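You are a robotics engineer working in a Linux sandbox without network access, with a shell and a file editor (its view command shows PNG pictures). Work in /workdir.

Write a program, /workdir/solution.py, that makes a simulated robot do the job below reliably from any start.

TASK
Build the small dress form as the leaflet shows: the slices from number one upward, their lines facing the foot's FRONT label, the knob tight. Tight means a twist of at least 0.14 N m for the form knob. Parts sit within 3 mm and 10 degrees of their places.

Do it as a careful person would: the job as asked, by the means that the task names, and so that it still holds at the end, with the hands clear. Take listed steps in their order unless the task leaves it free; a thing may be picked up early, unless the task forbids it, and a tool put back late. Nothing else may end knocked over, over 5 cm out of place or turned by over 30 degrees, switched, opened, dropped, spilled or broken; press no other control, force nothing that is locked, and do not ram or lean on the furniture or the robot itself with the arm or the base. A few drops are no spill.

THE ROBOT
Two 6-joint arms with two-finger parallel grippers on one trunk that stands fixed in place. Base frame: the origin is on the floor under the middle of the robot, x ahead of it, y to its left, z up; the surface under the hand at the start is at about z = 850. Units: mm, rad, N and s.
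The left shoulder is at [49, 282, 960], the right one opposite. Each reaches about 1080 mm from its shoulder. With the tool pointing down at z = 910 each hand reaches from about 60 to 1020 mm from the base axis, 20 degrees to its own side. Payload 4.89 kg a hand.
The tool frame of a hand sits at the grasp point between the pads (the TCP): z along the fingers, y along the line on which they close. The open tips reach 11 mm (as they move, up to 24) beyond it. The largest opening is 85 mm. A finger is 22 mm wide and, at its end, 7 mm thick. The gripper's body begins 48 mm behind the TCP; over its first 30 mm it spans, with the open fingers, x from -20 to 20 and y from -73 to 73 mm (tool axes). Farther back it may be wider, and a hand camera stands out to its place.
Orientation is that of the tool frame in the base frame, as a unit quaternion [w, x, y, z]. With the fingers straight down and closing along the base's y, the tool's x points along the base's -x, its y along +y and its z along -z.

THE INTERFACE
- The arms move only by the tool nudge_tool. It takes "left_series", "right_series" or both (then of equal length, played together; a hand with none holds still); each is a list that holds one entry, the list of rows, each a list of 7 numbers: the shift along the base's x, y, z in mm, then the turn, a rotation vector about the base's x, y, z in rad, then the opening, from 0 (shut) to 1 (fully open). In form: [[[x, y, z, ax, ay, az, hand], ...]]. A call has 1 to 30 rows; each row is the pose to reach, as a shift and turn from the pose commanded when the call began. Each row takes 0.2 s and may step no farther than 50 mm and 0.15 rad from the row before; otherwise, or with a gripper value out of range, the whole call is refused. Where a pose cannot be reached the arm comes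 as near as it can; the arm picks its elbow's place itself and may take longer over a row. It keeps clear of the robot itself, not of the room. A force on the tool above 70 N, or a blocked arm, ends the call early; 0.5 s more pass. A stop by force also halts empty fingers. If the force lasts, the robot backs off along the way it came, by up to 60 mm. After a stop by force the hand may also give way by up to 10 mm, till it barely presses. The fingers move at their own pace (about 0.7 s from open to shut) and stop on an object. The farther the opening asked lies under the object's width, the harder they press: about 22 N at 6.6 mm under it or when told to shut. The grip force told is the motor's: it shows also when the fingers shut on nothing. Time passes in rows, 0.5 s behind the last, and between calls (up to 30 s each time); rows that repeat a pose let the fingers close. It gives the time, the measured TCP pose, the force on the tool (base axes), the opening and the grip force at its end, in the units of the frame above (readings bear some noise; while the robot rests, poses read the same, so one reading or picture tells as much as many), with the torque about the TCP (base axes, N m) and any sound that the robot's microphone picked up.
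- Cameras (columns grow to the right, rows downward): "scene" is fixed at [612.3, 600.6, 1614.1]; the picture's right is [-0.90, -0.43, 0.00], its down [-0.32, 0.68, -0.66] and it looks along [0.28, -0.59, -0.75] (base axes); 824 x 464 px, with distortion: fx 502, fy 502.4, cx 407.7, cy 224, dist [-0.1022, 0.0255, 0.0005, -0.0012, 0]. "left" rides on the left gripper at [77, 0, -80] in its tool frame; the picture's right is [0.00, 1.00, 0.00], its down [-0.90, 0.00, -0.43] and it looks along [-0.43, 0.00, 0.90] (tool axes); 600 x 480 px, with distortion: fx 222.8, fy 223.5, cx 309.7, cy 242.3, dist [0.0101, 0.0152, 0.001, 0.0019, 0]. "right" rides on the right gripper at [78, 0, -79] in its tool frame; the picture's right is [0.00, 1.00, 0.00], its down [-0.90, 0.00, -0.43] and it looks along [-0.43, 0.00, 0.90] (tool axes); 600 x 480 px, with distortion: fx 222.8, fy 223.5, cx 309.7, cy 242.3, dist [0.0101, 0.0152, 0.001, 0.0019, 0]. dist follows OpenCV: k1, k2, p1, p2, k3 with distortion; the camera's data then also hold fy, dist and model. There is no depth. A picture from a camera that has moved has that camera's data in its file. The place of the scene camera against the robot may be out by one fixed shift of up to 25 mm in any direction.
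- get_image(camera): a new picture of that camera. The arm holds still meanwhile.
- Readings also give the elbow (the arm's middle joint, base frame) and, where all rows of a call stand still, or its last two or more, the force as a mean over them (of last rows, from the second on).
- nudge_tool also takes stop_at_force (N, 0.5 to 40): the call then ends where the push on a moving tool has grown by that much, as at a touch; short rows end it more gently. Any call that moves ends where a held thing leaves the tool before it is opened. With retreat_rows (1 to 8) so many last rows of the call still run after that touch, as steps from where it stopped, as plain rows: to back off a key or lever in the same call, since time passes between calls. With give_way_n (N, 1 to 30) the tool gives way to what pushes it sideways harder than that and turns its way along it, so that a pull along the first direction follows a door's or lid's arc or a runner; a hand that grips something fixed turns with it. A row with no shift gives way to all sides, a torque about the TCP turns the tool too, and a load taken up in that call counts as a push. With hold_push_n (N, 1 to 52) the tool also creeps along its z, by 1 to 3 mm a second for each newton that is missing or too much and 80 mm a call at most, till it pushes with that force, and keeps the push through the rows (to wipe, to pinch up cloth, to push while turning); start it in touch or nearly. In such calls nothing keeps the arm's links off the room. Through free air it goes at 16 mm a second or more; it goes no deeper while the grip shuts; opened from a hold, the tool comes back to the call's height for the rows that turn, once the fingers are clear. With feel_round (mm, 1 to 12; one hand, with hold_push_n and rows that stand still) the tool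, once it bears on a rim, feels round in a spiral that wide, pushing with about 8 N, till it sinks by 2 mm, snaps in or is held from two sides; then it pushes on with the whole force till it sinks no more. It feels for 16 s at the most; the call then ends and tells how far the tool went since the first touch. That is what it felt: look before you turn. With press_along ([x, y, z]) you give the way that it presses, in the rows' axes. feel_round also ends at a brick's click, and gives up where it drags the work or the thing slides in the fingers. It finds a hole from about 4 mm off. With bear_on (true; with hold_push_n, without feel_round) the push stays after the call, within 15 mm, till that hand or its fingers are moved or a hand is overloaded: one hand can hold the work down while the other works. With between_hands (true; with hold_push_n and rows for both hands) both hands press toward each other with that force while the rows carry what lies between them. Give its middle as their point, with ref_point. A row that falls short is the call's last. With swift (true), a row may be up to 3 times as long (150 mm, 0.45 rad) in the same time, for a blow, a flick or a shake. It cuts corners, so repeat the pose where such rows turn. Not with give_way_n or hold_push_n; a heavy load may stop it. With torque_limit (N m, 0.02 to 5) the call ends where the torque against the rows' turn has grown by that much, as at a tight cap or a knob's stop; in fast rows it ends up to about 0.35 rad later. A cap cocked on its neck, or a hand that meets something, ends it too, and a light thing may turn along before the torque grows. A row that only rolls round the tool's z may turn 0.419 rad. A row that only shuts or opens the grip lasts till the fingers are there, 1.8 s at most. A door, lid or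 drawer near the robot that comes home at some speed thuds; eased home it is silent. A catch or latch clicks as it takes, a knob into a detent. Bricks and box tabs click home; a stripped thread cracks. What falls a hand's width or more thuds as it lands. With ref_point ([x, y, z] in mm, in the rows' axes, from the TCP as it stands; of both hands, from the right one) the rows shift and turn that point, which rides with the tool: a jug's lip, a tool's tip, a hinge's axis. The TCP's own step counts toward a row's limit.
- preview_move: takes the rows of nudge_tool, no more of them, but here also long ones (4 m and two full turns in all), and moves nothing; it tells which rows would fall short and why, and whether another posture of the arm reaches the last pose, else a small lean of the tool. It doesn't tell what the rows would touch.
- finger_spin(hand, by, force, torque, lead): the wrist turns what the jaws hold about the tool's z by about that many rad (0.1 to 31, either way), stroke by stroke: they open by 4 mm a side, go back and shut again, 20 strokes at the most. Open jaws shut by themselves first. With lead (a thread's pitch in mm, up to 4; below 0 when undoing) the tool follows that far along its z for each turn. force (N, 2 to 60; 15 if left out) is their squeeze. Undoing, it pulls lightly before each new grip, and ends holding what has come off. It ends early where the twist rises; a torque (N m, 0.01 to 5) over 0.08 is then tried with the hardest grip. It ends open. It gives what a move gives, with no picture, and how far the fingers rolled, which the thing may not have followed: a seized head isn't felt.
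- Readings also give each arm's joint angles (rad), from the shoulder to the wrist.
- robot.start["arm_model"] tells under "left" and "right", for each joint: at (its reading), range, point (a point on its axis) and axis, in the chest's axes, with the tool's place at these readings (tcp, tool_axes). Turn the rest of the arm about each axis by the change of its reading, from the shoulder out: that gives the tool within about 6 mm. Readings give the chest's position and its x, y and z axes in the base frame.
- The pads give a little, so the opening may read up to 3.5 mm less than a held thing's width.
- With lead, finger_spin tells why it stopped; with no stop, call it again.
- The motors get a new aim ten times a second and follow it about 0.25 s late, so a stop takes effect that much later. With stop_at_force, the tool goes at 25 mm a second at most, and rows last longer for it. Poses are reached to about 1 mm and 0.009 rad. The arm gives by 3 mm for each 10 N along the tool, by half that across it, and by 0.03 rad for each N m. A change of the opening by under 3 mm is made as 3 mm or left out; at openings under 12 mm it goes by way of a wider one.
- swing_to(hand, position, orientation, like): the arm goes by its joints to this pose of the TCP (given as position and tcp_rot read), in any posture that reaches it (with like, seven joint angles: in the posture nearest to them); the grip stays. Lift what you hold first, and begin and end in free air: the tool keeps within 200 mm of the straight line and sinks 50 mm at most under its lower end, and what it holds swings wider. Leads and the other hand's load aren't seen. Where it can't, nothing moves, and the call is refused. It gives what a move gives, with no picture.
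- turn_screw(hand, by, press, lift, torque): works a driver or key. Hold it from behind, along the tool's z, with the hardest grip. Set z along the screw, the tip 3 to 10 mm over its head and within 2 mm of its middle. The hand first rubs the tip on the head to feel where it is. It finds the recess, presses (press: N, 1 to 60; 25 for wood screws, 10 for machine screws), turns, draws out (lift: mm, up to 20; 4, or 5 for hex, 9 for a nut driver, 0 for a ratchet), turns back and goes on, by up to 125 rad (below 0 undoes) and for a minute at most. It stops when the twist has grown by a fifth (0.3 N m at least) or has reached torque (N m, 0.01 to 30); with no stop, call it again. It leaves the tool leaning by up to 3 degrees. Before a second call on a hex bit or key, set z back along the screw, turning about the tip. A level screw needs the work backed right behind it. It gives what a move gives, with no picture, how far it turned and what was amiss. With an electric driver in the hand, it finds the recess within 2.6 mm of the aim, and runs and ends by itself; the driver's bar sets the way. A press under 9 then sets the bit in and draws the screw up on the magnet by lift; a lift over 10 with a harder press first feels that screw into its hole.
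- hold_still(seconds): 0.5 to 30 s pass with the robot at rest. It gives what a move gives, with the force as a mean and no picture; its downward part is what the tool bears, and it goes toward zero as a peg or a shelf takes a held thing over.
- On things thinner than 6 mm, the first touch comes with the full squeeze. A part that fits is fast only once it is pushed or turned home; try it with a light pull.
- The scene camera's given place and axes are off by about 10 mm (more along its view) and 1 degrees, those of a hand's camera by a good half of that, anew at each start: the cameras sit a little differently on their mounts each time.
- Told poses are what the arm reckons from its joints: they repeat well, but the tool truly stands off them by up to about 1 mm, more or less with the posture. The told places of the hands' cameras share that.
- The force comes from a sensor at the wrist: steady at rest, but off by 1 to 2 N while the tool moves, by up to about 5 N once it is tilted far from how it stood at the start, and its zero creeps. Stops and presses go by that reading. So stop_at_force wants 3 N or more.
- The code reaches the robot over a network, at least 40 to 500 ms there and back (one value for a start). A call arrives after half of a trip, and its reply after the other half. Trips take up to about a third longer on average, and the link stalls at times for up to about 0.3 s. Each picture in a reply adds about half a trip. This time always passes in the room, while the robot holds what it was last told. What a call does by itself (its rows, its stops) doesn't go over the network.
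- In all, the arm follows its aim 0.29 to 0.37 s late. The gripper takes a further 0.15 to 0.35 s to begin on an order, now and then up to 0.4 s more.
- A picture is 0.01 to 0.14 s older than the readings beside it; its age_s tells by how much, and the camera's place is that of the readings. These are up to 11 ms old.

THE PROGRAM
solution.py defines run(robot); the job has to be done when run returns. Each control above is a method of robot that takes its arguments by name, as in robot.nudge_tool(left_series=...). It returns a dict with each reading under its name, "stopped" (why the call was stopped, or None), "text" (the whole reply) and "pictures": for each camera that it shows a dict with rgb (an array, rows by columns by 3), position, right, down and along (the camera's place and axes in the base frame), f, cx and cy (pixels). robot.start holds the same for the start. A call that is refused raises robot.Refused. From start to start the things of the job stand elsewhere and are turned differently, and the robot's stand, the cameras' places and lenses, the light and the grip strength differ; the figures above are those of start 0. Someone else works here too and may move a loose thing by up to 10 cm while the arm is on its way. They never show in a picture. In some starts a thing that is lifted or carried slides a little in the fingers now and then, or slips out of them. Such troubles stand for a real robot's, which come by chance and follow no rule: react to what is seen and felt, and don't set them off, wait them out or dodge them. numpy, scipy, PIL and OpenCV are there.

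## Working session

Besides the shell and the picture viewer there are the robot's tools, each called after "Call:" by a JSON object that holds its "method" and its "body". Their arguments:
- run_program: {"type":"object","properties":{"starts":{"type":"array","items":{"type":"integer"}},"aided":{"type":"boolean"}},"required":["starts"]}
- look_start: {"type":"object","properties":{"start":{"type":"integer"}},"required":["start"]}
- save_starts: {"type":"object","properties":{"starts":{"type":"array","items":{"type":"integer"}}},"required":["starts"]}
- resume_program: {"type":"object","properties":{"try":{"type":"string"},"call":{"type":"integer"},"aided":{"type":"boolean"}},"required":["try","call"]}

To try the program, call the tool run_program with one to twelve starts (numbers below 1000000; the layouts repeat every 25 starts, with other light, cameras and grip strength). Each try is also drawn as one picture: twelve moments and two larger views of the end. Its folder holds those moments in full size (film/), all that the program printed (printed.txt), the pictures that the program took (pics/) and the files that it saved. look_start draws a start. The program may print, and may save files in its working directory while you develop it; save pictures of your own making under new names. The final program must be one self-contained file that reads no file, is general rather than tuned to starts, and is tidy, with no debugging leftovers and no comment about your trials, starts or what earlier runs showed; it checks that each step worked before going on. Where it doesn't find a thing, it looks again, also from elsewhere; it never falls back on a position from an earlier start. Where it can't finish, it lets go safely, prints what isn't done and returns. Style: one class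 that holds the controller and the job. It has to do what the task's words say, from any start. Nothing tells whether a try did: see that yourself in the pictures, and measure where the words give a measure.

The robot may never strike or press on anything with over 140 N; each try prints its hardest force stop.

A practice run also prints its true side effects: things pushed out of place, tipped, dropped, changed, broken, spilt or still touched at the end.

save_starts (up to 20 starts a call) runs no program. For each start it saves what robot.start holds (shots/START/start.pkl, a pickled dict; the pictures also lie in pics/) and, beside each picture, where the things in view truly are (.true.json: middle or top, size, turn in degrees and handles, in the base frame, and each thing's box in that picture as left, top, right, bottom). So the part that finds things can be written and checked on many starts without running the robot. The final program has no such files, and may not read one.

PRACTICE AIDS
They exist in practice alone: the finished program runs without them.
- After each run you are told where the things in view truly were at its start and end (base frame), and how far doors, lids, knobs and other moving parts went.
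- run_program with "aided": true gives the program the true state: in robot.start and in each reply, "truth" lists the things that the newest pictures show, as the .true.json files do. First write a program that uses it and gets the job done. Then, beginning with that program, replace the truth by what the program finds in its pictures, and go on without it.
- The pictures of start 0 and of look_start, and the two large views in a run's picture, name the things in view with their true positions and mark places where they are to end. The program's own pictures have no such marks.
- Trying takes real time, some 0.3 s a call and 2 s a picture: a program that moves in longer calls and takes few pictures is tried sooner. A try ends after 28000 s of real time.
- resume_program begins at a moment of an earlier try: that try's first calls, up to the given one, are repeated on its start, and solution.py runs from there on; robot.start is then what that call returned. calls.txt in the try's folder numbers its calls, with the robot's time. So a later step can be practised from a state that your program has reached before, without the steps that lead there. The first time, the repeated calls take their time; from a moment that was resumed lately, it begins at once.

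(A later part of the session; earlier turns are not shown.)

Call:
{"method": "run_program", "body": {"starts": [126,127,129,131,133,134,136,139,143,146,147,148]}}

```text
start 126: the program ran to its end; ended at 1396 s after 655 calls; force stops 0; side effects: none; picture: runs/029_start126/film.png
truly, at the start (base frame, mm): form pole middle [729.0, -86.0, 875.0], turned 0.0 degrees; form stem middle [989.0, 68.0, 860.0], turned -81.0 degrees; hem plate middle [721.0, 107.0, 864.0], turned -1.0 degrees; black cork slice middle [821.0, -338.0, 865.0], turned -90.0 degrees; purple cork slice middle [911.0, 178.0, 865.0], turned -90.0 degrees; blue cork slice middle [822.0, -454.0, 865.0], turned -90.0 degrees; teal cork slice middle [926.0, 296.0, 865.0], turned 28.0 degrees; green cork slice middle [821.0, -233.0, 865.0], turned -54.0 degrees; yellow cork slice middle [730.0, 178.0, 865.0], turned -90.0 degrees; orange cork slice middle [748.0, -429.0, 865.0], turned 75.0 degrees; red cork slice middle [730.0, 294.0, 865.0], turned -90.0 degrees; pink cork slice middle [903.0, -454.0, 865.0], turned -90.0 degrees; beige cork slice middle [817.0, 178.0, 865.0], turned -90.0 degrees; grey cork slice middle [732.0, -338.0, 865.0], turned -90.0 degrees; cream cork slice middle [834.0, 290.0, 865.0], turned -74.0 degrees; white cork slice middle [903.0, -368.0, 865.0], turned 35.0 degrees
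truly, at the end (base frame, mm): form pole middle [855.0, -80.0, 1001.0], turned 89.0 degrees; hem plate middle [855.0, -80.0, 918.0], turned 90.0 degrees; black cork slice middle [857.0, -80.0, 929.0], turned -91.0 degrees; purple cork slice middle [858.0, -80.0, 942.0], turned -90.0 degrees; blue cork slice middle [857.0, -79.0, 955.0], turned -90.0 degrees; teal cork slice middle [855.0, -80.0, 968.0], turned -91.0 degrees; green cork slice middle [854.0, -79.0, 981.0], turned -91.0 degrees; yellow cork slice middle [853.0, -80.0, 994.0], turned -90.0 degrees; orange cork slice middle [854.0, -80.0, 1007.0], turned -91.0 degrees; red cork slice middle [853.0, -80.0, 1019.0], turned -91.0 degrees; pink cork slice middle [851.0, -79.0, 1032.0], turned -91.0 degrees; beige cork slice middle [852.0, -80.0, 1045.0], turned -91.0 degrees; grey cork slice middle [856.0, -80.0, 1058.0], turned -91.0 degrees; cream cork slice middle [856.0, -80.0, 1071.0], turned -91.0 degrees; white cork slice middle [856.0, -80.0, 1084.0], turned -91.0 degrees; form neck middle [959.0, -211.0, 864.0], turned -98.0 degrees
the neck lies where no hand can take it
the neck would not go over the pole
the neck lies where no hand can take it
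the neck lies where no hand can take it
not done: neck, neck cap, knob, tightening the knob
calls 655 real 2538 built 16

start 127: the program ran to its end; ended at 1629 s after 707 calls; force stops 0; side effects: none; picture: runs/029_start127/film.png
truly, at the start (base frame, mm): form pole middle [679.0, -136.0, 875.0], turned 0.0 degrees; form stem middle [934.0, 103.0, 860.0], turned 8.0 degrees; hem plate middle [659.0, -119.0, 864.0], turned 149.0 degrees; black cork slice middle [771.0, -388.0, 865.0], turned -90.0 degrees; purple cork slice middle [861.0, 128.0, 865.0], turned -90.0 degrees; blue cork slice middle [772.0, -504.0, 865.0], turned -90.0 degrees; teal cork slice middle [858.0, 244.0, 865.0], turned -90.0 degrees; green cork slice middle [769.0, -272.0, 865.0], turned -90.0 degrees; yellow cork slice middle [670.0, 121.0, 865.0], turned 20.0 degrees; orange cork slice middle [680.0, -482.0, 865.0], turned -173.0 degrees; red cork slice middle [680.0, 244.0, 865.0], turned -90.0 degrees; pink cork slice middle [853.0, -504.0, 865.0], turned -90.0 degrees; beige cork slice middle [767.0, 128.0, 865.0], turned -90.0 degrees; grey cork slice middle [669.0, -369.0, 865.0], turned 153.0 degrees; cream cork slice middle [771.0, 244.0, 865.0], turned -90.0 degrees; white cork slice middle [850.0, -359.0, 865.0], turned -38.0 degrees
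truly, at the end (base frame, mm): form pole middle [805.0, -129.0, 1001.0], turned 90.0 degrees; hem plate middle [805.0, -129.0, 918.0], turned -90.0 degrees; black cork slice middle [806.0, -129.0, 929.0], turned -90.0 degrees; purple cork slice middle [808.0, -129.0, 942.0], turned -90.0 degrees; blue cork slice middle [807.0, -129.0, 955.0], turned -90.0 degrees; teal cork slice middle [806.0, -130.0, 968.0], turned -91.0 degrees; green cork slice middle [804.0, -129.0, 981.0], turned -91.0 degrees; yellow cork slice middle [804.0, -129.0, 994.0], turned -91.0 degrees; orange cork slice middle [804.0, -130.0, 1007.0], turned -91.0 degrees; red cork slice middle [804.0, -130.0, 1020.0], turned -91.0 degrees; pink cork slice middle [801.0, -129.0, 1032.0], turned -91.0 degrees; beige cork slice middle [803.0, -129.0, 1045.0], turned -91.0 degrees; grey cork slice middle [806.0, -129.0, 1058.0], turned -91.0 degrees; cream cork slice middle [807.0, -130.0, 1071.0], turned -90.0 degrees; white cork slice middle [806.0, -129.0, 1084.0], turned -91.0 degrees; form neck middle [806.0, -129.0, 1098.0], turned 89.0 degrees
the hem plate slipped out of the fingers
the hem plate slipped out of the fingers
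the dress form is built
calls 707 real 5754 built 19

start 129: the program ran to its end; ended at 1148 s after 555 calls; force stops 0; side effects: none; picture: runs/029_start129/film.png
truly, at the start (base frame, mm): form pole middle [679.0, -36.0, 875.0], turned 0.0 degrees; form stem middle [893.0, 133.0, 869.0], turned 164.0 degrees; hem plate middle [669.0, 92.0, 864.0], turned -174.0 degrees; black cork slice middle [771.0, -288.0, 865.0], turned -90.0 degrees; purple cork slice middle [861.0, 228.0, 865.0], turned -90.0 degrees; blue cork slice middle [772.0, -404.0, 865.0], turned -90.0 degrees; teal cork slice middle [858.0, 344.0, 865.0], turned -90.0 degrees; green cork slice middle [769.0, -172.0, 865.0], turned -90.0 degrees; yellow cork slice middle [680.0, 228.0, 865.0], turned -90.0 degrees; orange cork slice middle [680.0, -404.0, 865.0], turned -90.0 degrees; red cork slice middle [693.0, 354.0, 865.0], turned 164.0 degrees; pink cork slice middle [853.0, -404.0, 865.0], turned -90.0 degrees; beige cork slice middle [767.0, 228.0, 865.0], turned -90.0 degrees; grey cork slice middle [682.0, -288.0, 865.0], turned -90.0 degrees; cream cork slice middle [771.0, 344.0, 865.0], turned -90.0 degrees; white cork slice middle [858.0, -288.0, 865.0], turned -90.0 degrees
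truly, at the end (base frame, mm): form pole middle [802.0, -30.0, 1001.0], turned 90.0 degrees; hem plate middle [804.0, -30.0, 918.0], turned 91.0 degrees; black cork slice middle [772.0, -285.0, 865.0], turned -90.0 degrees; purple cork slice middle [861.0, 228.0, 865.0], turned -90.0 degrees; blue cork slice middle [772.0, -404.0, 865.0], turned -90.0 degrees; teal cork slice middle [858.0, 344.0, 865.0], turned -90.0 degrees; green cork slice middle [769.0, -172.0, 865.0], turned -90.0 degrees; yellow cork slice middle [680.0, 228.0, 865.0], turned -90.0 degrees; orange cork slice middle [680.0, -404.0, 865.0], turned -90.0 degrees; red cork slice middle [693.0, 354.0, 865.0], turned 164.0 degrees; pink cork slice middle [853.0, -404.0, 865.0], turned -90.0 degrees; beige cork slice middle [767.0, 228.0, 865.0], turned -90.0 degrees; grey cork slice middle [682.0, -288.0, 865.0], turned -90.0 degrees; cream cork slice middle [771.0, 344.0, 865.0], turned -90.0 degrees; white cork slice middle [858.0, -288.0, 865.0], turned -90.0 degrees; form neck middle [945.0, -92.0, 861.0], turned 125.0 degrees
the slice 1 would not go over the pole
the slice 1 would not go over the pole
the slice 1 would not go over the pole
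the slice 1 would not go over the pole
not done: slice 1, slice 2, slice 3, slice 4, slice 5, slice 6, slice 7, slice 8, slice 9, slice 10, slice 11, slice 12, slice 13, neck, neck cap, knob, tightening the knob
calls 555 real 2095 built 3

start 131: the program ran to its end; ended at 1651 s after 687 calls; force stops 0; side effects: none; picture: runs/029_start131/film.png
truly, at the start (base frame, mm): form pole middle [679.0, 64.0, 875.0], turned 0.0 degrees; form stem middle [932.0, 213.0, 860.0], turned 175.0 degrees; hem plate middle [667.0, 61.0, 864.0], turned -134.0 degrees; black cork slice middle [771.0, -188.0, 865.0], turned -90.0 degrees; purple cork slice middle [861.0, 328.0, 865.0], turned -90.0 degrees; blue cork slice middle [772.0, -304.0, 865.0], turned -90.0 degrees; teal cork slice middle [858.0, 444.0, 865.0], turned -90.0 degrees; green cork slice middle [769.0, -72.0, 865.0], turned -90.0 degrees; yellow cork slice middle [680.0, 328.0, 865.0], turned -90.0 degrees; orange cork slice middle [680.0, -304.0, 865.0], turned -90.0 degrees; red cork slice middle [668.0, 435.0, 865.0], turned -47.0 degrees; pink cork slice middle [853.0, -304.0, 865.0], turned -90.0 degrees; beige cork slice middle [767.0, 328.0, 865.0], turned -90.0 degrees; grey cork slice middle [682.0, -188.0, 865.0], turned -90.0 degrees; cream cork slice middle [769.0, 461.0, 865.0], turned 47.0 degrees; white cork slice middle [856.0, -218.0, 865.0], turned 139.0 degrees
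truly, at the end (base frame, mm): form pole middle [806.0, 70.0, 1001.0], turned 89.0 degrees; form stem middle [805.0, 70.0, 903.0], turned 90.0 degrees; hem plate middle [806.0, 70.0, 918.0], turned -90.0 degrees; black cork slice middle [806.0, 70.0, 929.0], turned -90.0 degrees; purple cork slice middle [808.0, 70.0, 942.0], turned -91.0 degrees; blue cork slice middle [807.0, 71.0, 955.0], turned -91.0 degrees; teal cork slice middle [806.0, 70.0, 968.0], turned -91.0 degrees; green cork slice middle [804.0, 71.0, 981.0], turned -92.0 degrees; yellow cork slice middle [804.0, 71.0, 994.0], turned -91.0 degrees; orange cork slice middle [804.0, 71.0, 1007.0], turned -92.0 degrees; red cork slice middle [804.0, 70.0, 1020.0], turned -92.0 degrees; pink cork slice middle [801.0, 71.0, 1032.0], turned -92.0 degrees; beige cork slice middle [803.0, 71.0, 1045.0], turned -93.0 degrees; grey cork slice middle [805.0, 70.0, 1058.0], turned -93.0 degrees; cream cork slice middle [807.0, 70.0, 1071.0], turned -93.0 degrees; white cork slice middle [806.0, 70.0, 1084.0], turned -93.0 degrees
the neck cap slipped out of the fingers
the dress form is built
calls 687 real 5634 built 19

start 133: the program ran to its end; ended at 1286 s after 577 calls; force stops 0; side effects: none; picture: runs/029_start133/film.png
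truly, at the start (base frame, mm): form pole middle [729.0, -136.0, 875.0], turned 0.0 degrees; form stem middle [939.0, 47.0, 869.0], turned 62.0 degrees; hem plate middle [849.0, 44.0, 864.0], turned -177.0 degrees; black cork slice middle [821.0, -388.0, 865.0], turned -90.0 degrees; purple cork slice middle [911.0, 128.0, 865.0], turned -90.0 degrees; blue cork slice middle [822.0, -504.0, 865.0], turned -90.0 degrees; teal cork slice middle [908.0, 244.0, 865.0], turned -90.0 degrees; green cork slice middle [819.0, -272.0, 865.0], turned -90.0 degrees; yellow cork slice middle [723.0, 123.0, 865.0], turned 118.0 degrees; orange cork slice middle [730.0, -504.0, 865.0], turned -90.0 degrees; red cork slice middle [730.0, 244.0, 865.0], turned -90.0 degrees; pink cork slice middle [903.0, -504.0, 865.0], turned -90.0 degrees; beige cork slice middle [817.0, 128.0, 865.0], turned -90.0 degrees; grey cork slice middle [726.0, -401.0, 865.0], turned 7.0 degrees; cream cork slice middle [822.0, 261.0, 865.0], turned -173.0 degrees; white cork slice middle [897.0, -402.0, 865.0], turned -47.0 degrees
truly, at the end (base frame, mm): form pole middle [855.0, -130.0, 1001.0], turned 90.0 degrees; hem plate middle [855.0, -130.0, 918.0], turned 90.0 degrees; black cork slice middle [856.0, -130.0, 929.0], turned -89.0 degrees; purple cork slice middle [858.0, -130.0, 942.0], turned -89.0 degrees; blue cork slice middle [857.0, -130.0, 955.0], turned -89.0 degrees; teal cork slice middle [855.0, -130.0, 968.0], turned -89.0 degrees; green cork slice middle [854.0, -130.0, 981.0], turned -89.0 degrees; yellow cork slice middle [854.0, -130.0, 994.0], turned -89.0 degrees; orange cork slice middle [854.0, -130.0, 1007.0], turned -89.0 degrees; red cork slice middle [853.0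, -130.0, 1020.0], turned -89.0 degrees; pink cork slice middle [850.0, -130.0, 1032.0], turned -89.0 degrees; beige cork slice middle [852.0, -130.0, 1045.0], turned -89.0 degrees; grey cork slice middle [855.0, -130.0, 1058.0], turned -89.0 degrees; cream cork slice middle [856.0, -130.0, 1071.0], turned -90.0 degrees; white cork slice middle [856.0, -130.0, 1084.0], turned -90.0 degrees; form neck middle [855.0, -130.0, 1098.0], turned 90.0 degrees
the dress form is built
calls 577 real 3121 built 19

start 134: the program ran to its end; ended at 1643 s after 602 calls; force stops 0; side effects: none; picture: runs/029_start134/film.png
truly, at the start (base frame, mm): form pole middle [729.0, 14.0, 875.0], turned 0.0 degrees; form stem middle [917.0, 124.0, 869.0], turned -87.0 degrees; hem plate middle [708.0, 177.0, 864.0], turned -12.0 degrees; black cork slice middle [834.0, -239.0, 865.0], turned 165.0 degrees; purple cork slice middle [911.0, 278.0, 865.0], turned -90.0 degrees; blue cork slice middle [822.0, -354.0, 865.0], turned -90.0 degrees; teal cork slice middle [908.0, 394.0, 865.0], turned -90.0 degrees; green cork slice middle [831.0, -133.0, 865.0], turned 11.0 degrees; yellow cork slice middle [730.0, 278.0, 865.0], turned -90.0 degrees; orange cork slice middle [730.0, -354.0, 865.0], turned -90.0 degrees; red cork slice middle [730.0, 394.0, 865.0], turned -90.0 degrees; pink cork slice middle [903.0, -354.0, 865.0], turned -90.0 degrees; beige cork slice middle [830.0, 268.0, 865.0], turned 106.0 degrees; grey cork slice middle [732.0, -238.0, 865.0], turned -90.0 degrees; cream cork slice middle [821.0, 394.0, 865.0], turned -90.0 degrees; white cork slice middle [928.0, -257.0, 865.0], turned 176.0 degrees
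truly, at the end (base frame, mm): form pole middle [856.0, 20.0, 1001.0], turned 90.0 degrees; hem plate middle [855.0, 21.0, 918.0], turned 90.0 degrees; black cork slice middle [856.0, 20.0, 929.0], turned -91.0 degrees; purple cork slice middle [858.0, 20.0, 942.0], turned -91.0 degrees; blue cork slice middle [857.0, 20.0, 955.0], turned -91.0 degrees; teal cork slice middle [856.0, 20.0, 968.0], turned -91.0 degrees; green cork slice middle [854.0, 20.0, 981.0], turned -90.0 degrees; yellow cork slice middle [854.0, 20.0, 994.0], turned -90.0 degrees; orange cork slice middle [854.0, 20.0, 1007.0], turned -90.0 degrees; red cork slice middle [854.0, 20.0, 1020.0], turned -90.0 degrees; pink cork slice middle [851.0, 20.0, 1032.0], turned -91.0 degrees; beige cork slice middle [853.0, 20.0, 1045.0], turned -90.0 degrees; grey cork slice middle [856.0, 20.0, 1058.0], turned -90.0 degrees; cream cork slice middle [857.0, 20.0, 1071.0], turned -90.0 degrees; white cork slice middle [857.0, 20.0, 1084.0], turned -91.0 degrees; form neck middle [857.0, 20.0, 1098.0], turned -91.0 degrees
the dress form is built
calls 602 real 5158 built 19

start 136: the program ran to its end; ended at 1511 s after 680 calls; force stops 0; side effects: none; picture: runs/029_start136/film.png
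truly, at the start (base frame, mm): form pole middle [679.0, -36.0, 875.0], turned 0.0 degrees; form stem middle [917.0, 96.0, 860.0], turned 165.0 degrees; hem plate middle [686.0, 405.0, 863.0], turned -83.0 degrees; black cork slice middle [771.0, -288.0, 865.0], turned -90.0 degrees; purple cork slice middle [861.0, 228.0, 865.0], turned -90.0 degrees; blue cork slice middle [772.0, -404.0, 865.0], turned -90.0 degrees; teal cork slice middle [858.0, 344.0, 865.0], turned -90.0 degrees; green cork slice middle [769.0, -172.0, 865.0], turned -90.0 degrees; yellow cork slice middle [680.0, 228.0, 865.0], turned -90.0 degrees; orange cork slice middle [680.0, -404.0, 865.0], turned -90.0 degrees; red cork slice middle [678.0, 322.0, 865.0], turned -2.0 degrees; pink cork slice middle [860.0, -390.0, 865.0], turned -132.0 degrees; beige cork slice middle [767.0, 228.0, 865.0], turned -90.0 degrees; grey cork slice middle [669.0, -274.0, 865.0], turned 75.0 degrees; cream cork slice middle [771.0, 344.0, 865.0], turned -90.0 degrees; white cork slice middle [858.0, -288.0, 865.0], turned -90.0 degrees
truly, at the end (base frame, mm): form pole middle [804.0, -30.0, 1001.0], turned 89.0 degrees; form stem middle [804.0, -30.0, 903.0], turned 90.0 degrees; hem plate middle [804.0, -30.0, 918.0], turned 90.0 degrees; black cork slice middle [805.0, -30.0, 929.0], turned -90.0 degrees; purple cork slice middle [807.0, -30.0, 942.0], turned -90.0 degrees; blue cork slice middle [806.0, -30.0, 955.0], turned -90.0 degrees; teal cork slice middle [805.0, -30.0, 968.0], turned -90.0 degrees; green cork slice middle [803.0, -30.0, 981.0], turned -91.0 degrees; yellow cork slice middle [803.0, -30.0, 994.0], turned -91.0 degrees; orange cork slice middle [803.0, -30.0, 1007.0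], turned -92.0 degrees; red cork slice middle [802.0, -30.0, 1020.0], turned -92.0 degrees; pink cork slice middle [800.0, -30.0, 1032.0], turned -92.0 degrees; beige cork slice middle [802.0, -30.0, 1045.0], turned -92.0 degrees; grey cork slice middle [805.0, -30.0, 1058.0], turned -92.0 degrees; cream cork slice middle [806.0, -30.0, 1071.0], turned -92.0 degrees; white cork slice middle [806.0, -30.0, 1084.0], turned -92.0 degrees
the dress form is built
calls 680 real 6079 built 19

start 139: the program ran to its end; ended at 1581 s after 595 calls; force stops 0; side effects: none; picture: runs/029_start139/film.png
truly, at the start (base frame, mm): form pole middle [729.0, -36.0, 875.0], turned 0.0 degrees; form stem middle [976.0, 93.0, 864.0], turned -92.0 degrees; hem plate middle [810.0, 88.0, 864.0], turned -144.0 degrees; black cork slice middle [821.0, -288.0, 865.0], turned -90.0 degrees; purple cork slice middle [911.0, 228.0, 865.0], turned -90.0 degrees; blue cork slice middle [822.0, -404.0, 865.0], turned -90.0 degrees; teal cork slice middle [904.0, 359.0, 865.0], turned -130.0 degrees; green cork slice middle [819.0, -172.0, 865.0], turned -90.0 degrees; yellow cork slice middle [730.0, 228.0, 865.0], turned -90.0 degrees; orange cork slice middle [730.0, -404.0, 865.0], turned -90.0 degrees; red cork slice middle [747.0, 354.0, 865.0], turned 10.0 degrees; pink cork slice middle [903.0, -404.0, 865.0], turned -90.0 degrees; beige cork slice middle [817.0, 228.0, 865.0], turned -90.0 degrees; grey cork slice middle [732.0, -288.0, 865.0], turned -90.0 degrees; cream cork slice middle [821.0, 344.0, 865.0], turned -90.0 degrees; white cork slice middle [908.0, -288.0, 865.0], turned -90.0 degrees
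truly, at the end (base frame, mm): form pole middle [855.0, -30.0, 1001.0], turned 88.0 degrees; hem plate middle [855.0, -29.0, 918.0], turned 90.0 degrees; black cork slice middle [856.0, -29.0, 929.0], turned -90.0 degrees; purple cork slice middle [857.0, -30.0, 942.0], turned -90.0 degrees; blue cork slice middle [857.0, -30.0, 955.0], turned -90.0 degrees; teal cork slice middle [855.0, -30.0, 968.0], turned -90.0 degrees; green cork slice middle [854.0, -29.0, 981.0], turned -91.0 degrees; yellow cork slice middle [854.0, -29.0, 994.0], turned -91.0 degrees; orange cork slice middle [854.0, -29.0, 1007.0], turned -91.0 degrees; red cork slice middle [853.0, -29.0, 1020.0], turned -91.0 degrees; pink cork slice middle [851.0, -29.0, 1032.0], turned -91.0 degrees; beige cork slice middle [853.0, -30.0, 1045.0], turned -92.0 degrees; grey cork slice middle [856.0, -30.0, 1058.0], turned -92.0 degrees; cream cork slice middle [857.0, -29.0, 1071.0], turned -92.0 degrees; white cork slice middle [857.0, -29.0, 1084.0], turned -92.0 degrees; form neck middle [856.0, -30.0, 1098.0], turned -92.0 degrees
the dress form is built
calls 595 real 5794 built 19

start 143: the program ran to its end; ended at 1738 s after 756 calls; force stops 0; side effects: none; picture: runs/029_start143/film.png
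truly, at the start (base frame, mm): form pole middle [729.0, -86.0, 875.0], turned 0.0 degrees; form stem middle [996.0, 133.0, 860.0], turned -128.0 degrees; hem plate middle [736.0, -92.0, 864.0], turned 157.0 degrees; black cork slice middle [824.0, -326.0, 865.0], turned -172.0 degrees; purple cork slice middle [911.0, 178.0, 865.0], turned -90.0 degrees; blue cork slice middle [822.0, -454.0, 865.0], turned -90.0 degrees; teal cork slice middle [908.0, 294.0, 865.0], turned -90.0 degrees; green cork slice middle [822.0, -233.0, 865.0], turned 92.0 degrees; yellow cork slice middle [730.0, 178.0, 865.0], turned -90.0 degrees; orange cork slice middle [730.0, -454.0, 865.0], turned -90.0 degrees; red cork slice middle [730.0, 294.0, 865.0], turned -90.0 degrees; pink cork slice middle [903.0, -454.0, 865.0], turned -90.0 degrees; beige cork slice middle [817.0, 178.0, 865.0], turned -90.0 degrees; grey cork slice middle [732.0, -338.0, 865.0], turned -90.0 degrees; cream cork slice middle [821.0, 294.0, 865.0], turned -90.0 degrees; white cork slice middle [908.0, -338.0, 865.0], turned -90.0 degrees
truly, at the end (base frame, mm): form pole middle [856.0, -80.0, 1001.0], turned 89.0 degrees; hem plate middle [855.0, -80.0, 918.0], turned -90.0 degrees; black cork slice middle [857.0, -80.0, 929.0], turned -90.0 degrees; purple cork slice middle [858.0, -80.0, 942.0], turned -90.0 degrees; blue cork slice middle [858.0, -81.0, 955.0], turned -91.0 degrees; teal cork slice middle [856.0, -81.0, 968.0], turned -91.0 degrees; green cork slice middle [854.0, -81.0, 981.0], turned -90.0 degrees; yellow cork slice middle [854.0, -80.0, 994.0], turned -90.0 degrees; orange cork slice middle [854.0, -80.0, 1007.0], turned -90.0 degrees; red cork slice middle [854.0, -80.0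, 1020.0], turned -90.0 degrees; pink cork slice middle [851.0, -80.0, 1032.0], turned -90.0 degrees; beige cork slice middle [853.0, -80.0, 1045.0], turned -90.0 degrees; grey cork slice middle [856.0, -80.0, 1058.0], turned -90.0 degrees; cream cork slice middle [858.0, -80.0, 1071.0], turned -90.0 degrees; white cork slice middle [857.0, -80.0, 1084.0], turned -90.0 degrees; form neck middle [857.0, -80.0, 1098.0], turned 90.0 degrees
the right arm was held up
the right arm was held up
the dress form is built
calls 756 real 5208 built 19

start 146: the program ran to its end; ended at 1577 s after 629 calls; force stops 0; side effects: none; picture: runs/029_start146/film.png
truly, at the start (base frame, mm): form pole middle [679.0, 14.0, 875.0], turned 0.0 degrees; form stem middle [915.0, 194.0, 860.0], turned 133.0 degrees; hem plate middle [686.0, 134.0, 864.0], turned 15.0 degrees; black cork slice middle [771.0, -238.0, 865.0], turned -90.0 degrees; purple cork slice middle [861.0, 278.0, 865.0], turned -90.0 degrees; blue cork slice middle [772.0, -354.0, 865.0], turned -90.0 degrees; teal cork slice middle [858.0, 394.0, 865.0], turned -90.0 degrees; green cork slice middle [762.0, -104.0, 865.0], turned 76.0 degrees; yellow cork slice middle [679.0, 258.0, 865.0], turned 135.0 degrees; orange cork slice middle [680.0, -354.0, 865.0], turned -90.0 degrees; red cork slice middle [677.0, 414.0, 865.0], turned 157.0 degrees; pink cork slice middle [853.0, -354.0, 865.0], turned -90.0 degrees; beige cork slice middle [782.0, 276.0, 865.0], turned -97.0 degrees; grey cork slice middle [682.0, -238.0, 865.0], turned -90.0 degrees; cream cork slice middle [771.0, 394.0, 865.0], turned -90.0 degrees; white cork slice middle [858.0, -238.0, 865.0], turned -90.0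 degrees
truly, at the end (base frame, mm): form pole middle [806.0, 21.0, 1001.0], turned 88.0 degrees; form stem middle [805.0, 21.0, 903.0], turned 90.0 degrees; hem plate middle [805.0, 21.0, 918.0], turned -90.0 degrees; black cork slice middle [806.0, 21.0, 929.0], turned -90.0 degrees; purple cork slice middle [808.0, 21.0, 942.0], turned -90.0 degrees; blue cork slice middle [807.0, 20.0, 955.0], turned -90.0 degrees; teal cork slice middle [806.0, 20.0, 968.0], turned -90.0 degrees; green cork slice middle [804.0, 21.0, 981.0], turned -90.0 degrees; yellow cork slice middle [804.0, 21.0, 994.0], turned -90.0 degrees; orange cork slice middle [804.0, 21.0, 1007.0], turned -90.0 degrees; red cork slice middle [804.0, 21.0, 1020.0], turned -90.0 degrees; pink cork slice middle [801.0, 20.0, 1032.0], turned -90.0 degrees; beige cork slice middle [803.0, 20.0, 1045.0], turned -90.0 degrees; grey cork slice middle [806.0, 20.0, 1058.0], turned -90.0 degrees; cream cork slice middle [807.0, 20.0, 1071.0], turned -90.0 degrees; white cork slice middle [807.0, 20.0, 1084.0], turned -90.0 degrees
the hem plate slipped out of the fingers
the dress form is built
calls 629 real 5317 built 19

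start 147: the program ran to its end; ended at 1573 s after 659 calls; force stops 0; side effects: none; picture: runs/029_start147/film.png
truly, at the start (base frame, mm): form pole middle [679.0, -86.0, 875.0], turned 0.0 degrees; form stem middle [854.0, 62.0, 869.0], turned 144.0 degrees; hem plate middle [750.0, 51.0, 864.0], turned 42.0 degrees; black cork slice middle [771.0, -338.0, 865.0], turned -90.0 degrees; purple cork slice middle [861.0, 178.0, 865.0], turned -90.0 degrees; blue cork slice middle [772.0, -454.0, 865.0], turned -90.0 degrees; teal cork slice middle [858.0, 294.0, 865.0], turned -90.0 degrees; green cork slice middle [769.0, -222.0, 865.0], turned -90.0 degrees; yellow cork slice middle [680.0, 178.0, 865.0], turned -90.0 degrees; orange cork slice middle [680.0, -454.0, 865.0], turned -90.0 degrees; red cork slice middle [680.0, 272.0, 865.0], turned 28.0 degrees; pink cork slice middle [853.0, -454.0, 865.0], turned -90.0 degrees; beige cork slice middle [767.0, 178.0, 865.0], turned -90.0 degrees; grey cork slice middle [672.0, -336.0, 865.0], turned 107.0 degrees; cream cork slice middle [771.0, 294.0, 865.0], turned -90.0 degrees; white cork slice middle [858.0, -338.0, 865.0], turned -90.0 degrees
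truly, at the end (base frame, mm): form pole middle [805.0, -80.0, 1001.0], turned 89.0 degrees; form stem middle [804.0, -80.0, 903.0], turned -91.0 degrees; hem plate middle [804.0, -80.0, 918.0], turned -91.0 degrees; black cork slice middle [806.0, -80.0, 929.0], turned -91.0 degrees; purple cork slice middle [807.0, -80.0, 942.0], turned -92.0 degrees; blue cork slice middle [807.0, -80.0, 955.0], turned -92.0 degrees; teal cork slice middle [806.0, -80.0, 968.0], turned -92.0 degrees; green cork slice middle [804.0, -80.0, 981.0], turned -91.0 degrees; yellow cork slice middle [803.0, -80.0, 994.0], turned -91.0 degrees; orange cork slice middle [804.0, -80.0, 1007.0], turned -91.0 degrees; red cork slice middle [803.0, -80.0, 1020.0], turned -91.0 degrees; pink cork slice middle [801.0, -80.0, 1032.0], turned -91.0 degrees; beige cork slice middle [802.0, -80.0, 1045.0], turned -91.0 degrees; grey cork slice middle [806.0, -80.0, 1058.0], turned -91.0 degrees; cream cork slice middle [807.0, -80.0, 1071.0], turned -91.0 degrees; white cork slice middle [806.0, -80.0, 1084.0], turned -91.0 degrees
the stem is not on its seat
the neck cap slipped out of the fingers
the dress form is built
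calls 659 real 5251 built 19

start 148: the program ran to its end; ended at 1416 s after 572 calls; force stops 0; side effects: none; picture: runs/029_start148/film.png
truly, at the start (base frame, mm): form pole middle [679.0, -186.0, 875.0], turned 0.0 degrees; form stem middle [956.0, 28.0, 860.0], turned -29.0 degrees; hem plate middle [671.0, 3.0, 864.0], turned -7.0 degrees; black cork slice middle [771.0, -438.0, 865.0], turned -90.0 degrees; purple cork slice middle [861.0, 78.0, 865.0], turned -90.0 degrees; blue cork slice middle [772.0, -554.0, 865.0], turned -90.0 degrees; teal cork slice middle [876.0, 205.0, 865.0], turned 81.0 degrees; green cork slice middle [769.0, -322.0, 865.0], turned -90.0 degrees; yellow cork slice middle [680.0, 78.0, 865.0], turned -90.0 degrees; orange cork slice middle [680.0, -554.0, 865.0], turned -90.0 degrees; red cork slice middle [682.0, 209.0, 865.0], turned -141.0 degrees; pink cork slice middle [853.0, -554.0, 865.0], turned -90.0 degrees; beige cork slice middle [767.0, 78.0, 865.0], turned -90.0 degrees; grey cork slice middle [682.0, -438.0, 865.0], turned -90.0 degrees; cream cork slice middle [783.0, 217.0, 865.0], turned -103.0 degrees; white cork slice middle [858.0, -438.0, 865.0], turned -90.0 degrees
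truly, at the end (base frame, mm): form pole middle [806.0, -180.0, 1001.0], turned 90.0 degrees; hem plate middle [805.0, -180.0, 918.0], turned 90.0 degrees; black cork slice middle [806.0, -180.0, 929.0], turned -90.0 degrees; purple cork slice middle [808.0, -180.0, 942.0], turned -90.0 degrees; blue cork slice middle [807.0, -180.0, 955.0], turned -90.0 degrees; teal cork slice middle [806.0, -180.0, 968.0], turned -89.0 degrees; green cork slice middle [804.0, -180.0, 981.0], turned -88.0 degrees; yellow cork slice middle [804.0, -180.0, 994.0], turned -89.0 degrees; orange cork slice middle [804.0, -180.0, 1007.0], turned -90.0 degrees; red cork slice middle [804.0, -180.0, 1020.0], turned -90.0 degrees; pink cork slice middle [801.0, -180.0, 1032.0], turned -90.0 degrees; beige cork slice middle [803.0, -180.0, 1045.0], turned -91.0 degrees; grey cork slice middle [806.0, -180.0, 1058.0], turned -91.0 degrees; cream cork slice middle [807.0, -180.0, 1071.0], turned -90.0 degrees; white cork slice middle [807.0, -180.0, 1084.0], turned -91.0 degrees; form neck middle [806.0, -180.0, 1098.0], turned 89.0 degrees
the dress form is built
calls 572 real 4940 built 19
```

```bash
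cd /workdir && grep -n "TROUBLE\|leant\|heard\|out of reach" runs/029*/log.txt | cut -c1-230; python3 kn.py runs/029_start1{27,31,33,34,36,39,43,46,47,48}; wc -l /tmp/fz/fuzz.txt; grep "FAIL\|Error" /tmp/fz/fuzz.txt | cut -c1-260
```

```text
runs/029_start126/log.txt:572:!! TROUBLE the neck lies where no hand can take it #411
runs/029_start126/log.txt:708:!! TROUBLE the neck would not go over the pole #517
runs/029_start126/log.txt:769:!! TROUBLE the neck lies where no hand can take it #567
runs/029_start126/log.txt:822:!! TROUBLE the neck lies where no hand can take it #610
runs/029_start127/log.txt:128:  #90 213s go<travel<sight_top r [ 680.3 -342.7 1170.9] F [-0.  -2.5  4.9] T [0.71, -0.02, -0.03] w 35.7 heard: thud | stopped in row 11 (right hand): the held thing left the tool; the commanded pose 
runs/029_start127/log.txt:130:!! TROUBLE the hem plate slipped out of the fingers #91
runs/029_start127/log.txt:207:!! TROUBLE the hem plate slipped out of the fingers #143
runs/029_start129/log.txt:244:!! TROUBLE the slice 1 would not go over the pole #176
runs/029_start129/log.txt:398:!! TROUBLE the slice 1 would not go over the pole #286
runs/029_start129/log.txt:551:!! TROUBLE the slice 1 would not go over the pole #395
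runs/029_start129/log.txt:704:!! TROUBLE the slice 1 would not go over the pole #504
runs/029_start131/log.txt:598:!! TROUBLE the neck cap slipped out of the fingers #430
runs/029_start143/log.txt:141:  #100 243s go<travel<sight_top r [ 679.9 -146.7  967.4] F [0.9 0.8 1.6] T [0.11, 0.27, -0.12] w 49.6 right hand out of reach, approached as far as the arm can: row 5 (row 5: the arm would meet the ro
runs/029_start143/log.txt:142:!! TROUBLE the right arm was held up #100
runs/029_start143/log.txt:225:  #157 391s go<travel<sight_top r [ 680.  -145.4  967.6] F [1.1 0.8 2. ] T [0.14, 0.32, -0.15] w 49.6 right hand out of reach, approached as far as the arm can: row 5 (row 5: the arm would meet the ro
runs/029_start143/log.txt:226:!! TROUBLE the right arm was held up #157
runs/029_start146/log.txt:124:  #86 204s go<travel<sight_top l [ 708.7  121.4 1045.4] F [1.7 0.7 0.1] T [-0.11, 0.24, -0.14] w 0.0 heard: thud | stopped in row 9 (left hand): the held thing left the tool; the commanded pose is now
runs/029_start146/log.txt:126:!! TROUBLE the hem plate slipped out of the fingers #87
runs/029_start147/log.txt:119:!! TROUBLE the stem is not on its seat #83
runs/029_start147/log.txt:635:  #445 1026s go<travel<sight_top l [ 711.9   34.6 1068. ] F [ 0.4 -1.4  0.3] T [0.12, 0.08, 0.01] w 0.0 heard: thud | stopped in row 5 (left hand): the held thing left the tool; the commanded pose is 
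runs/029_start147/log.txt:637:!! TROUBLE the neck cap slipped out of the fingers #446
324 /tmp/fz/fuzz.txt
85 L10 neck cap [237. -28.] 26s FAIL the neck cap lies where no hand can take it @case add fetch plan plan
88 L13 neck cap [146. -42.] 14s REACH left [ 856.  -29. 1164.] [ 0.   -0.74 -0.67] worker case add thread REACH left [ 859.  -19. 1164.] [ 0.   -0.74 -0.67] worker case add thread FAIL the neck cap lies where no hand can take it @case add fetch plan plan
148 L23 neck cap [109.  37.] 16s FAIL the neck cap lies where no hand can take it @case add fetch plan plan
159 L9 neck cap [143.  69.] 25s FAIL the neck cap lies where no hand can take it @case add fetch plan plan
162 L12 neck cap [229. 109.] 33s FAIL the neck cap lies where no hand can take it @case add fetch plan plan
195 L20 slice 1 [ -32. -285.] 13s FAIL the slice 1 lies where no hand can take it @case add fetch plan plan
204 L4 neck cap [146. 104.] 21s FAIL the neck cap lies where no hand can take it @case add fetch plan plan
232 L7 neck [142. -83.] 12s FAIL the neck lies where no hand can take it @case add fetch plan plan
241 L16 slice 1 [ -34. -241.] 28s FAIL the slice 1 could not be taken @case add fetch
257 L7 neck cap [226.  13.] 15s FAIL the neck cap lies where no hand can take it @case add fetch plan plan
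274 L24 stem [142.  12.] 1s FAIL the stem lies where no hand can take it @case add fetch plan plan
291 L16 slice 1 [ -32. -268.] 6s FAIL the slice 1 lies where no hand can take it @case add fetch plan plan
346 L21 slice 11 [ -55. -240.] 2s FAIL the slice 1 lies where no hand can take it @case add fetch plan plan
355 L5 slice 1 [ -29. -268.] 8s FAIL the slice 1 lies where no hand can take it @case add fetch plan planTraceback (most recent call last):
  File "/workdir/kn.py", line 3, in <module>
    L=open(f'runs/{s}/log.txt').read().split('\n')
      ~~~~^^^^^^^^^^^^^^^^^^^^^
FileNotFoundError: [Errno 2] No such file or directory: 'runs/runs/029_start127/log.txt'
```

```bash
cd /workdir && cat lg.sh; grep -n "== add slice 1 " runs/029_start129/log.txt | head -2; awk '/== add hem plate/{f=1} f{print; n++} n>85{exit}' runs/029_start129/log.txt | cut -c1-200
```

```text
#!/bin/bash
# lg.sh dir from to
awk -v a=$2 -v b=$3 '{ if (match($0,/^  #[0-9]+/)) n=substr($0,4,RLENGTH-3)+0; if (n>=a && n<=b) print }' runs/$1/log.txt | sed -e 's/stopped in row \([0-9]*\) ([a-z]* hand): the force.*/STOP\1/' -e 's/<add<build//; s/<fetch<add//; s/<travel//; s/  */ /g' | grep -v ' pic ' | if [ -z "$4" ]; then sed 's/ T \[[^]]*\]//'; else cat; fi | cut -c1-200
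162:== add slice 1 #115 real 831s
317:== add slice 1 #226 real 1171s
== add hem plate #92 real 680s
  plan hem plate left lean 55 open 57.0 final
  #93 208s go<travel<pick l [ 622.1  295.1 1088.9] F [-0.1  1.5  0.6] T [0.05, 0.08, -0.1] w 57.1 
  #94 214s go<travel<pick l [ 591.5  158.4 1097.7] F [-0.5  2.1  0. ] T [-0.24, -0.01, -0.01] w 57.1 
  #95 218s go<travel<pick l [668.9  91.4 939.7] F [-1.2 -0.4  0.1] T [0.09, -0.03, 0.02] w 57.1 
  #96 pic left
    fit pick 0.99 at [669.2  92.7 869. ] moved [-0.4 -0.3 -0. ]
  #97 220s pick<fetch<add l [669.   91.1 909.5] F [-1.  -0.1  0.5] T [0.0, 0.15, -0.08] w 57.1 
  #98 222s pick<fetch<add l [668.6  91.  884.9] F [-0.5  0.1  0.8] T [0.04, 0.07, -0.01] w 57.1 
  #99 223s open_to<pick<fetch l [668.5  90.9 884.9] F [-0.5 -0.1  0.5] T [0.06, 0.04, -0.02] w 49.6 
  #100 225s rise<pick<fetch l [668.9  91.  939.7] F [-1.4  0.2 -0.6] T [0.06, -0.1, -0.06] w 49.6 
  #101 236s go<travel<sight_top l [ 629.6  355.  1255. ] F [-2.   1.1 -0.5] T [-0.07, -0.03, -0.16] w 49.6 
  #102 241s go<travel<sight_top l [ 630.   375.5 1230. ] F [0.6 1.6 0.4] T [-0.12, -0.02, 0.0] w 49.6 
  #103 245s go<travel<sight_top l [ 732.1   37.1 1165.2] F [0.6 1.1 0.6] T [0.1, 0.21, -0.15] w 49.6 
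  #104 pic left
    load 0.98 [ 733.2   37.9 1147.6] moved [ 1.6 -0.  -1.4] turn [-0.  -0.  -0.2]
  #105 248s go<travel<sight_top l [ 803.1   69.  1165. ] F [0.2 1.6 0.5] T [-0.05, 0.05, -0.11] w 49.6 
  #106 pic left
    load 0.97 [ 803.8   69.7 1147.6] moved [ 0.  0. -0.] turn [-0.   0.   0.1]
    top 0.79 [ 798.6  -29.5 1124.9] off [-7.2 -0.1]
  #107 250s thread<add<attempt l [ 795.9   22.2 1166.2] F [1.1 1.5 0.6] T [-0.02, 0.15, -0.22] w 49.6 
  #108 253s thread<add<attempt l [ 796.8  -29.9 1166.7] F [0.1 2.2 0.7] T [-0.02, 0.05, -0.08] w 49.6 
  #109 256s rise<thread<add l [ 796.9  -29.9 1142.8] F [0.9 2.2 0.9] T [-0.02, 0.08, -0.12] w 49.6 
  #110 264s lower<thread<add l [804.2 -29.8 945.2] F [0.4 1.5 0.8] T [0.0, 0.05, -0.06] w 49.6 
  #111 267s lower<thread<add l [803.9 -29.7 939.2] F [1.3 1.2 1.4] T [-0.02, 0.12, -0.18] w 49.6 stopped in row 9 (left hand): the force on the tool changed by as much as was asked; the commanded pose
  #112 268s open_to<let_go<thread l [803.9 -29.6 939.2] F [1.  1.5 1.2] T [0.02, 0.14, -0.21] w 57.1 
  #113 270s rise<let_go<thread l [804.1 -29.6 942.6] F [0.3 1.5 0.6] T [-0.07, 0.07, -0.09] w 57.1 
  #114 271s let_go<thread<add l [802.7  19.8 977.5] F [0.1 1.8 0.8] T [0.01, 0.01, -0.06] w 57.1 
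  #115 pic left
    like hem plate 0.84 [804.3 -28.2 923. ]
    like stem -0.09 [805.3 -30.3 913. ]
== add slice 1 #115 real 831s
  plan slice 1 right lean 55 open 70.3 final
  #116 276s go<travel<pick l [ 449.   397.7 1149.7] F [-0.4  0.8  0.1] T [-0.01, -0.02, 0.0] w 57.1 
  #117 280s go<travel<pick r [ 772.3 -293.2  937.2] F [ 1.  -2.  -0.8] T [0.32, 0.01, 0.09] w 70.4 
  #118 pic right
    fit pick 1.00 at [ 770.2 -287.9  871.8] moved [-0.1  0.2 -0. ]
  #119 282s pick<fetch<add r [ 772.4 -292.9  907.2] F [ 0.9 -2.3 -1.2] T [0.31, 0.04, 0.13] w 70.4 
  #120 284s pick<fetch<add r [ 772.1 -292.8  881.6] F [ 0.5 -2.5 -0.8] T [0.34, 0.0, 0.08] w 70.4 
  #121 286s open_to<pick<fetch r [ 772.1 -292.8  881.7] F [ 0.5 -2.6 -0.7] T [0.32, -0.01, 0.08] w 53.6 
  #122 288s rise<pick<fetch r [ 772.2 -292.9  936.7] F [ 0.6 -2.4 -1.1] T [0.4, 0.06, 0.17] w 53.6 
  #123 290s go<travel<sight_top r [ 732.2 -103.5 1162.5] F [ 0.8 -1.3 -1.2] T [0.28, -0.01, 0.21] w 53.6 
  #124 pic right
    load 0.96 [ 735.3  -99.7 1152.4] moved [-0.2 -0.3 -0.4] turn [-0.1  0.1 -0.1]
  #125 293s go<travel<sight_top r [ 809.6 -133.8 1161.4] F [ 0.3 -2.3 -1.1] T [0.33, 0.01, 0.12] w 53.6 
  #126 pic right
    load 0.94 [ 808.2 -128.7 1151.2] moved [ 0.1 -0.  -0.2] turn [ 0. -0. -0.]
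    top 0.52 [ 800.9  -27.4 1124.9] off [-4.9  2.1]
  #127 295s thread<add<attempt r [ 803.1  -85.8 1162.5] F [ 0.9 -2.5 -1.5] T [0.46, 0.05, 0.16] w 53.6 
  #128 298s thread<add<attempt r [ 802.5  -31.6 1162.6] F [ 0.8 -2.6 -1.3] T [0.42, 0.04, 0.15] w 53.6 
  #129 299s rise<thread<add r [ 802.3  -31.5 1155.9] F [ 0.6 -2.1 -0.5] T [0.34, 0.02, 0.13] w 53.6 stopped in row 5 (right hand): the force on the tool changed by as much as was asked; the commanded 
  #130 301s thread<add<attempt r [ 802.7  -32.6 1162.5] F [ 0.6 -2.2 -1. ] T [0.32, 0.04, 0.11] w 53.6 
  #131 302s thread<add<attempt r [ 804.3 -132.4 1162.2] F [ 0.3 -2.4 -1.1] T [0.29, 0.03, 0.13] w 53.6 
  #132 305s go<travel<sight_top r [ 732.6 -104.3 1162.3] F [ 0.7 -1.2 -1.4] T [0.28, -0.04, 0.18] w 53.6 
  #133 pic right
    load 0.96 [ 735.5 -100.3 1151.9] moved [-0.   0.  -0.1] turn [ 0. -0. -0.]
  #134 308s go<travel<sight_top r [ 809.6 -134.4 1162.1] F [ 0.2 -2.3 -1.3] T [0.37, 0.04, 0.13] w 53.6 
  #135 pic right
    load 0.94 [ 808.  -129.  1151.7] moved [ 0.   0.  -0.1] turn [ 0.1 -0.   0. ]
    top 0.45 [ 801.8  -25.4 1124.9] off [-4.   4.1]
  #136 309s thread<add<attempt r [ 804.5  -83.5 1162.9] F [ 0.9 -2.  -0.9] T [0.34, 0.04, 0.13] w 53.6 
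  #137 312s thread<add<attempt r [ 803.5  -29.9 1162.5] F [ 0.6 -2.5 -0.9] T [0.35, 0.03, 0.1] w 53.6 
  #138 314s rise<thread<add r [ 803.2  -29.8 1155.9] F [ 0.7 -2.4  0.1] T [0.34, 0.03, 0.12] w 53.6 stopped in row 5 (right hand): the force on the tool changed by as much as was asked; the commanded 
  #139 315s thread<add<attempt r [ 803.1  -29.9 1162.1] F [ 0.6 -2.1 -1.4] T [0.36, 0.02, 0.11] w 53.6 
  #140 317s thread<add<attempt r [ 804.8 -130.3 1163. ] F [ 0.1 -2.5 -1.4] T [0.38, 0.01, 0.09] w 53.6 
  #141 319s go<travel<sight_top r [ 732.3 -103.7 1162.4] F [ 0.6 -1.4 -1.3] T [0.28, -0.06, 0.14] w 53.6 
  #142 pic right
    load 0.96 [ 735.4  -99.6 1152.1] moved [-0.   0.  -0.1] turn [ 0. -0. -0.]
  #143 322s go<travel<sight_top r [ 809.6 -133.9 1162.6] F [ 0.4 -2.4 -1.1] T [0.34, 0.04, 0.14] w 53.6 
  #144 pic right
    load 0.96 [ 808.1 -128.8 1152. ] moved [ 0.  -0.  -0.1] turn [ 0.1 -0.   0. ]
    top 0.46 [ 802.   -25.4 1124.9] off [-3.8  4.1]
  #145 324s thread<add<attempt r [ 804.6  -85.4 1162.3] F [ 0.7 -2.2 -1. ] T [0.35, 0.02, 0.11] w 53.6 
  #146 327s thread<add<attempt r [ 804.   -32.  1162.7] F [ 0.6 -2.8 -1.5] T [0.41, 0.04, 0.12] w 53.6 
  #147 329s rise<thread<add r [ 803.5  -31.1 1156.1] F [ 0.4 -2.4 -0.6] T [0.36, 0.01, 0.08] w 53.6 stopped in row 5 (right hand): the force on the tool changed by as much as was asked; the commanded 
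  #148 330s thread<add<attempt r [ 803.6  -31.3 1162.1] F [ 0.6 -2.1 -1. ] T [0.33, 0.05, 0.12] w 53.6 
  #149 332s thread<add<attempt r [ 805.3 -132.1 1162.4] F [ 0.3 -2.4 -1.2] T [0.32, -0.01, 0.08] w 53.6 
  #150 334s go<travel<sight_top r [ 732.5 -104.6 1162.4] F [ 0.3 -1.6 -1.3] T [0.31, -0.06, 0.18] w 53.6 
  #151 pic right
    load 0.98 [ 735.7 -100.6 1151.9] moved [-0.  0. -0.] turn [ 0. -0. -0.]
  #152 337s go<travel<sight_top r [ 809.3 -133.9 1162.3] F [ 0.  -2.5 -0.9] T [0.33, 0.02, 0.1] w 53.6 
  #153 pic right
    load 0.96 [ 807.8 -128.9 1151.7] moved [ 0. -0. -0.] turn [ 0.1 -0.   0.1]
    top 0.41 [ 802.2  -24.9 1124.9] off [-3.7  4.5]
  #154 338s thread<add<attempt r [ 804.9  -82.1 1162.6] F [ 0.7 -2.3 -0.8] T [0.32, 0.02, 0.11] w 53.6 
  #155 342s thread<add<attempt r [ 804.   -27.9 1162.7] F [ 0.5 -2.5 -0.6] T [0.32, 0.0, 0.08] w 53.6 
```

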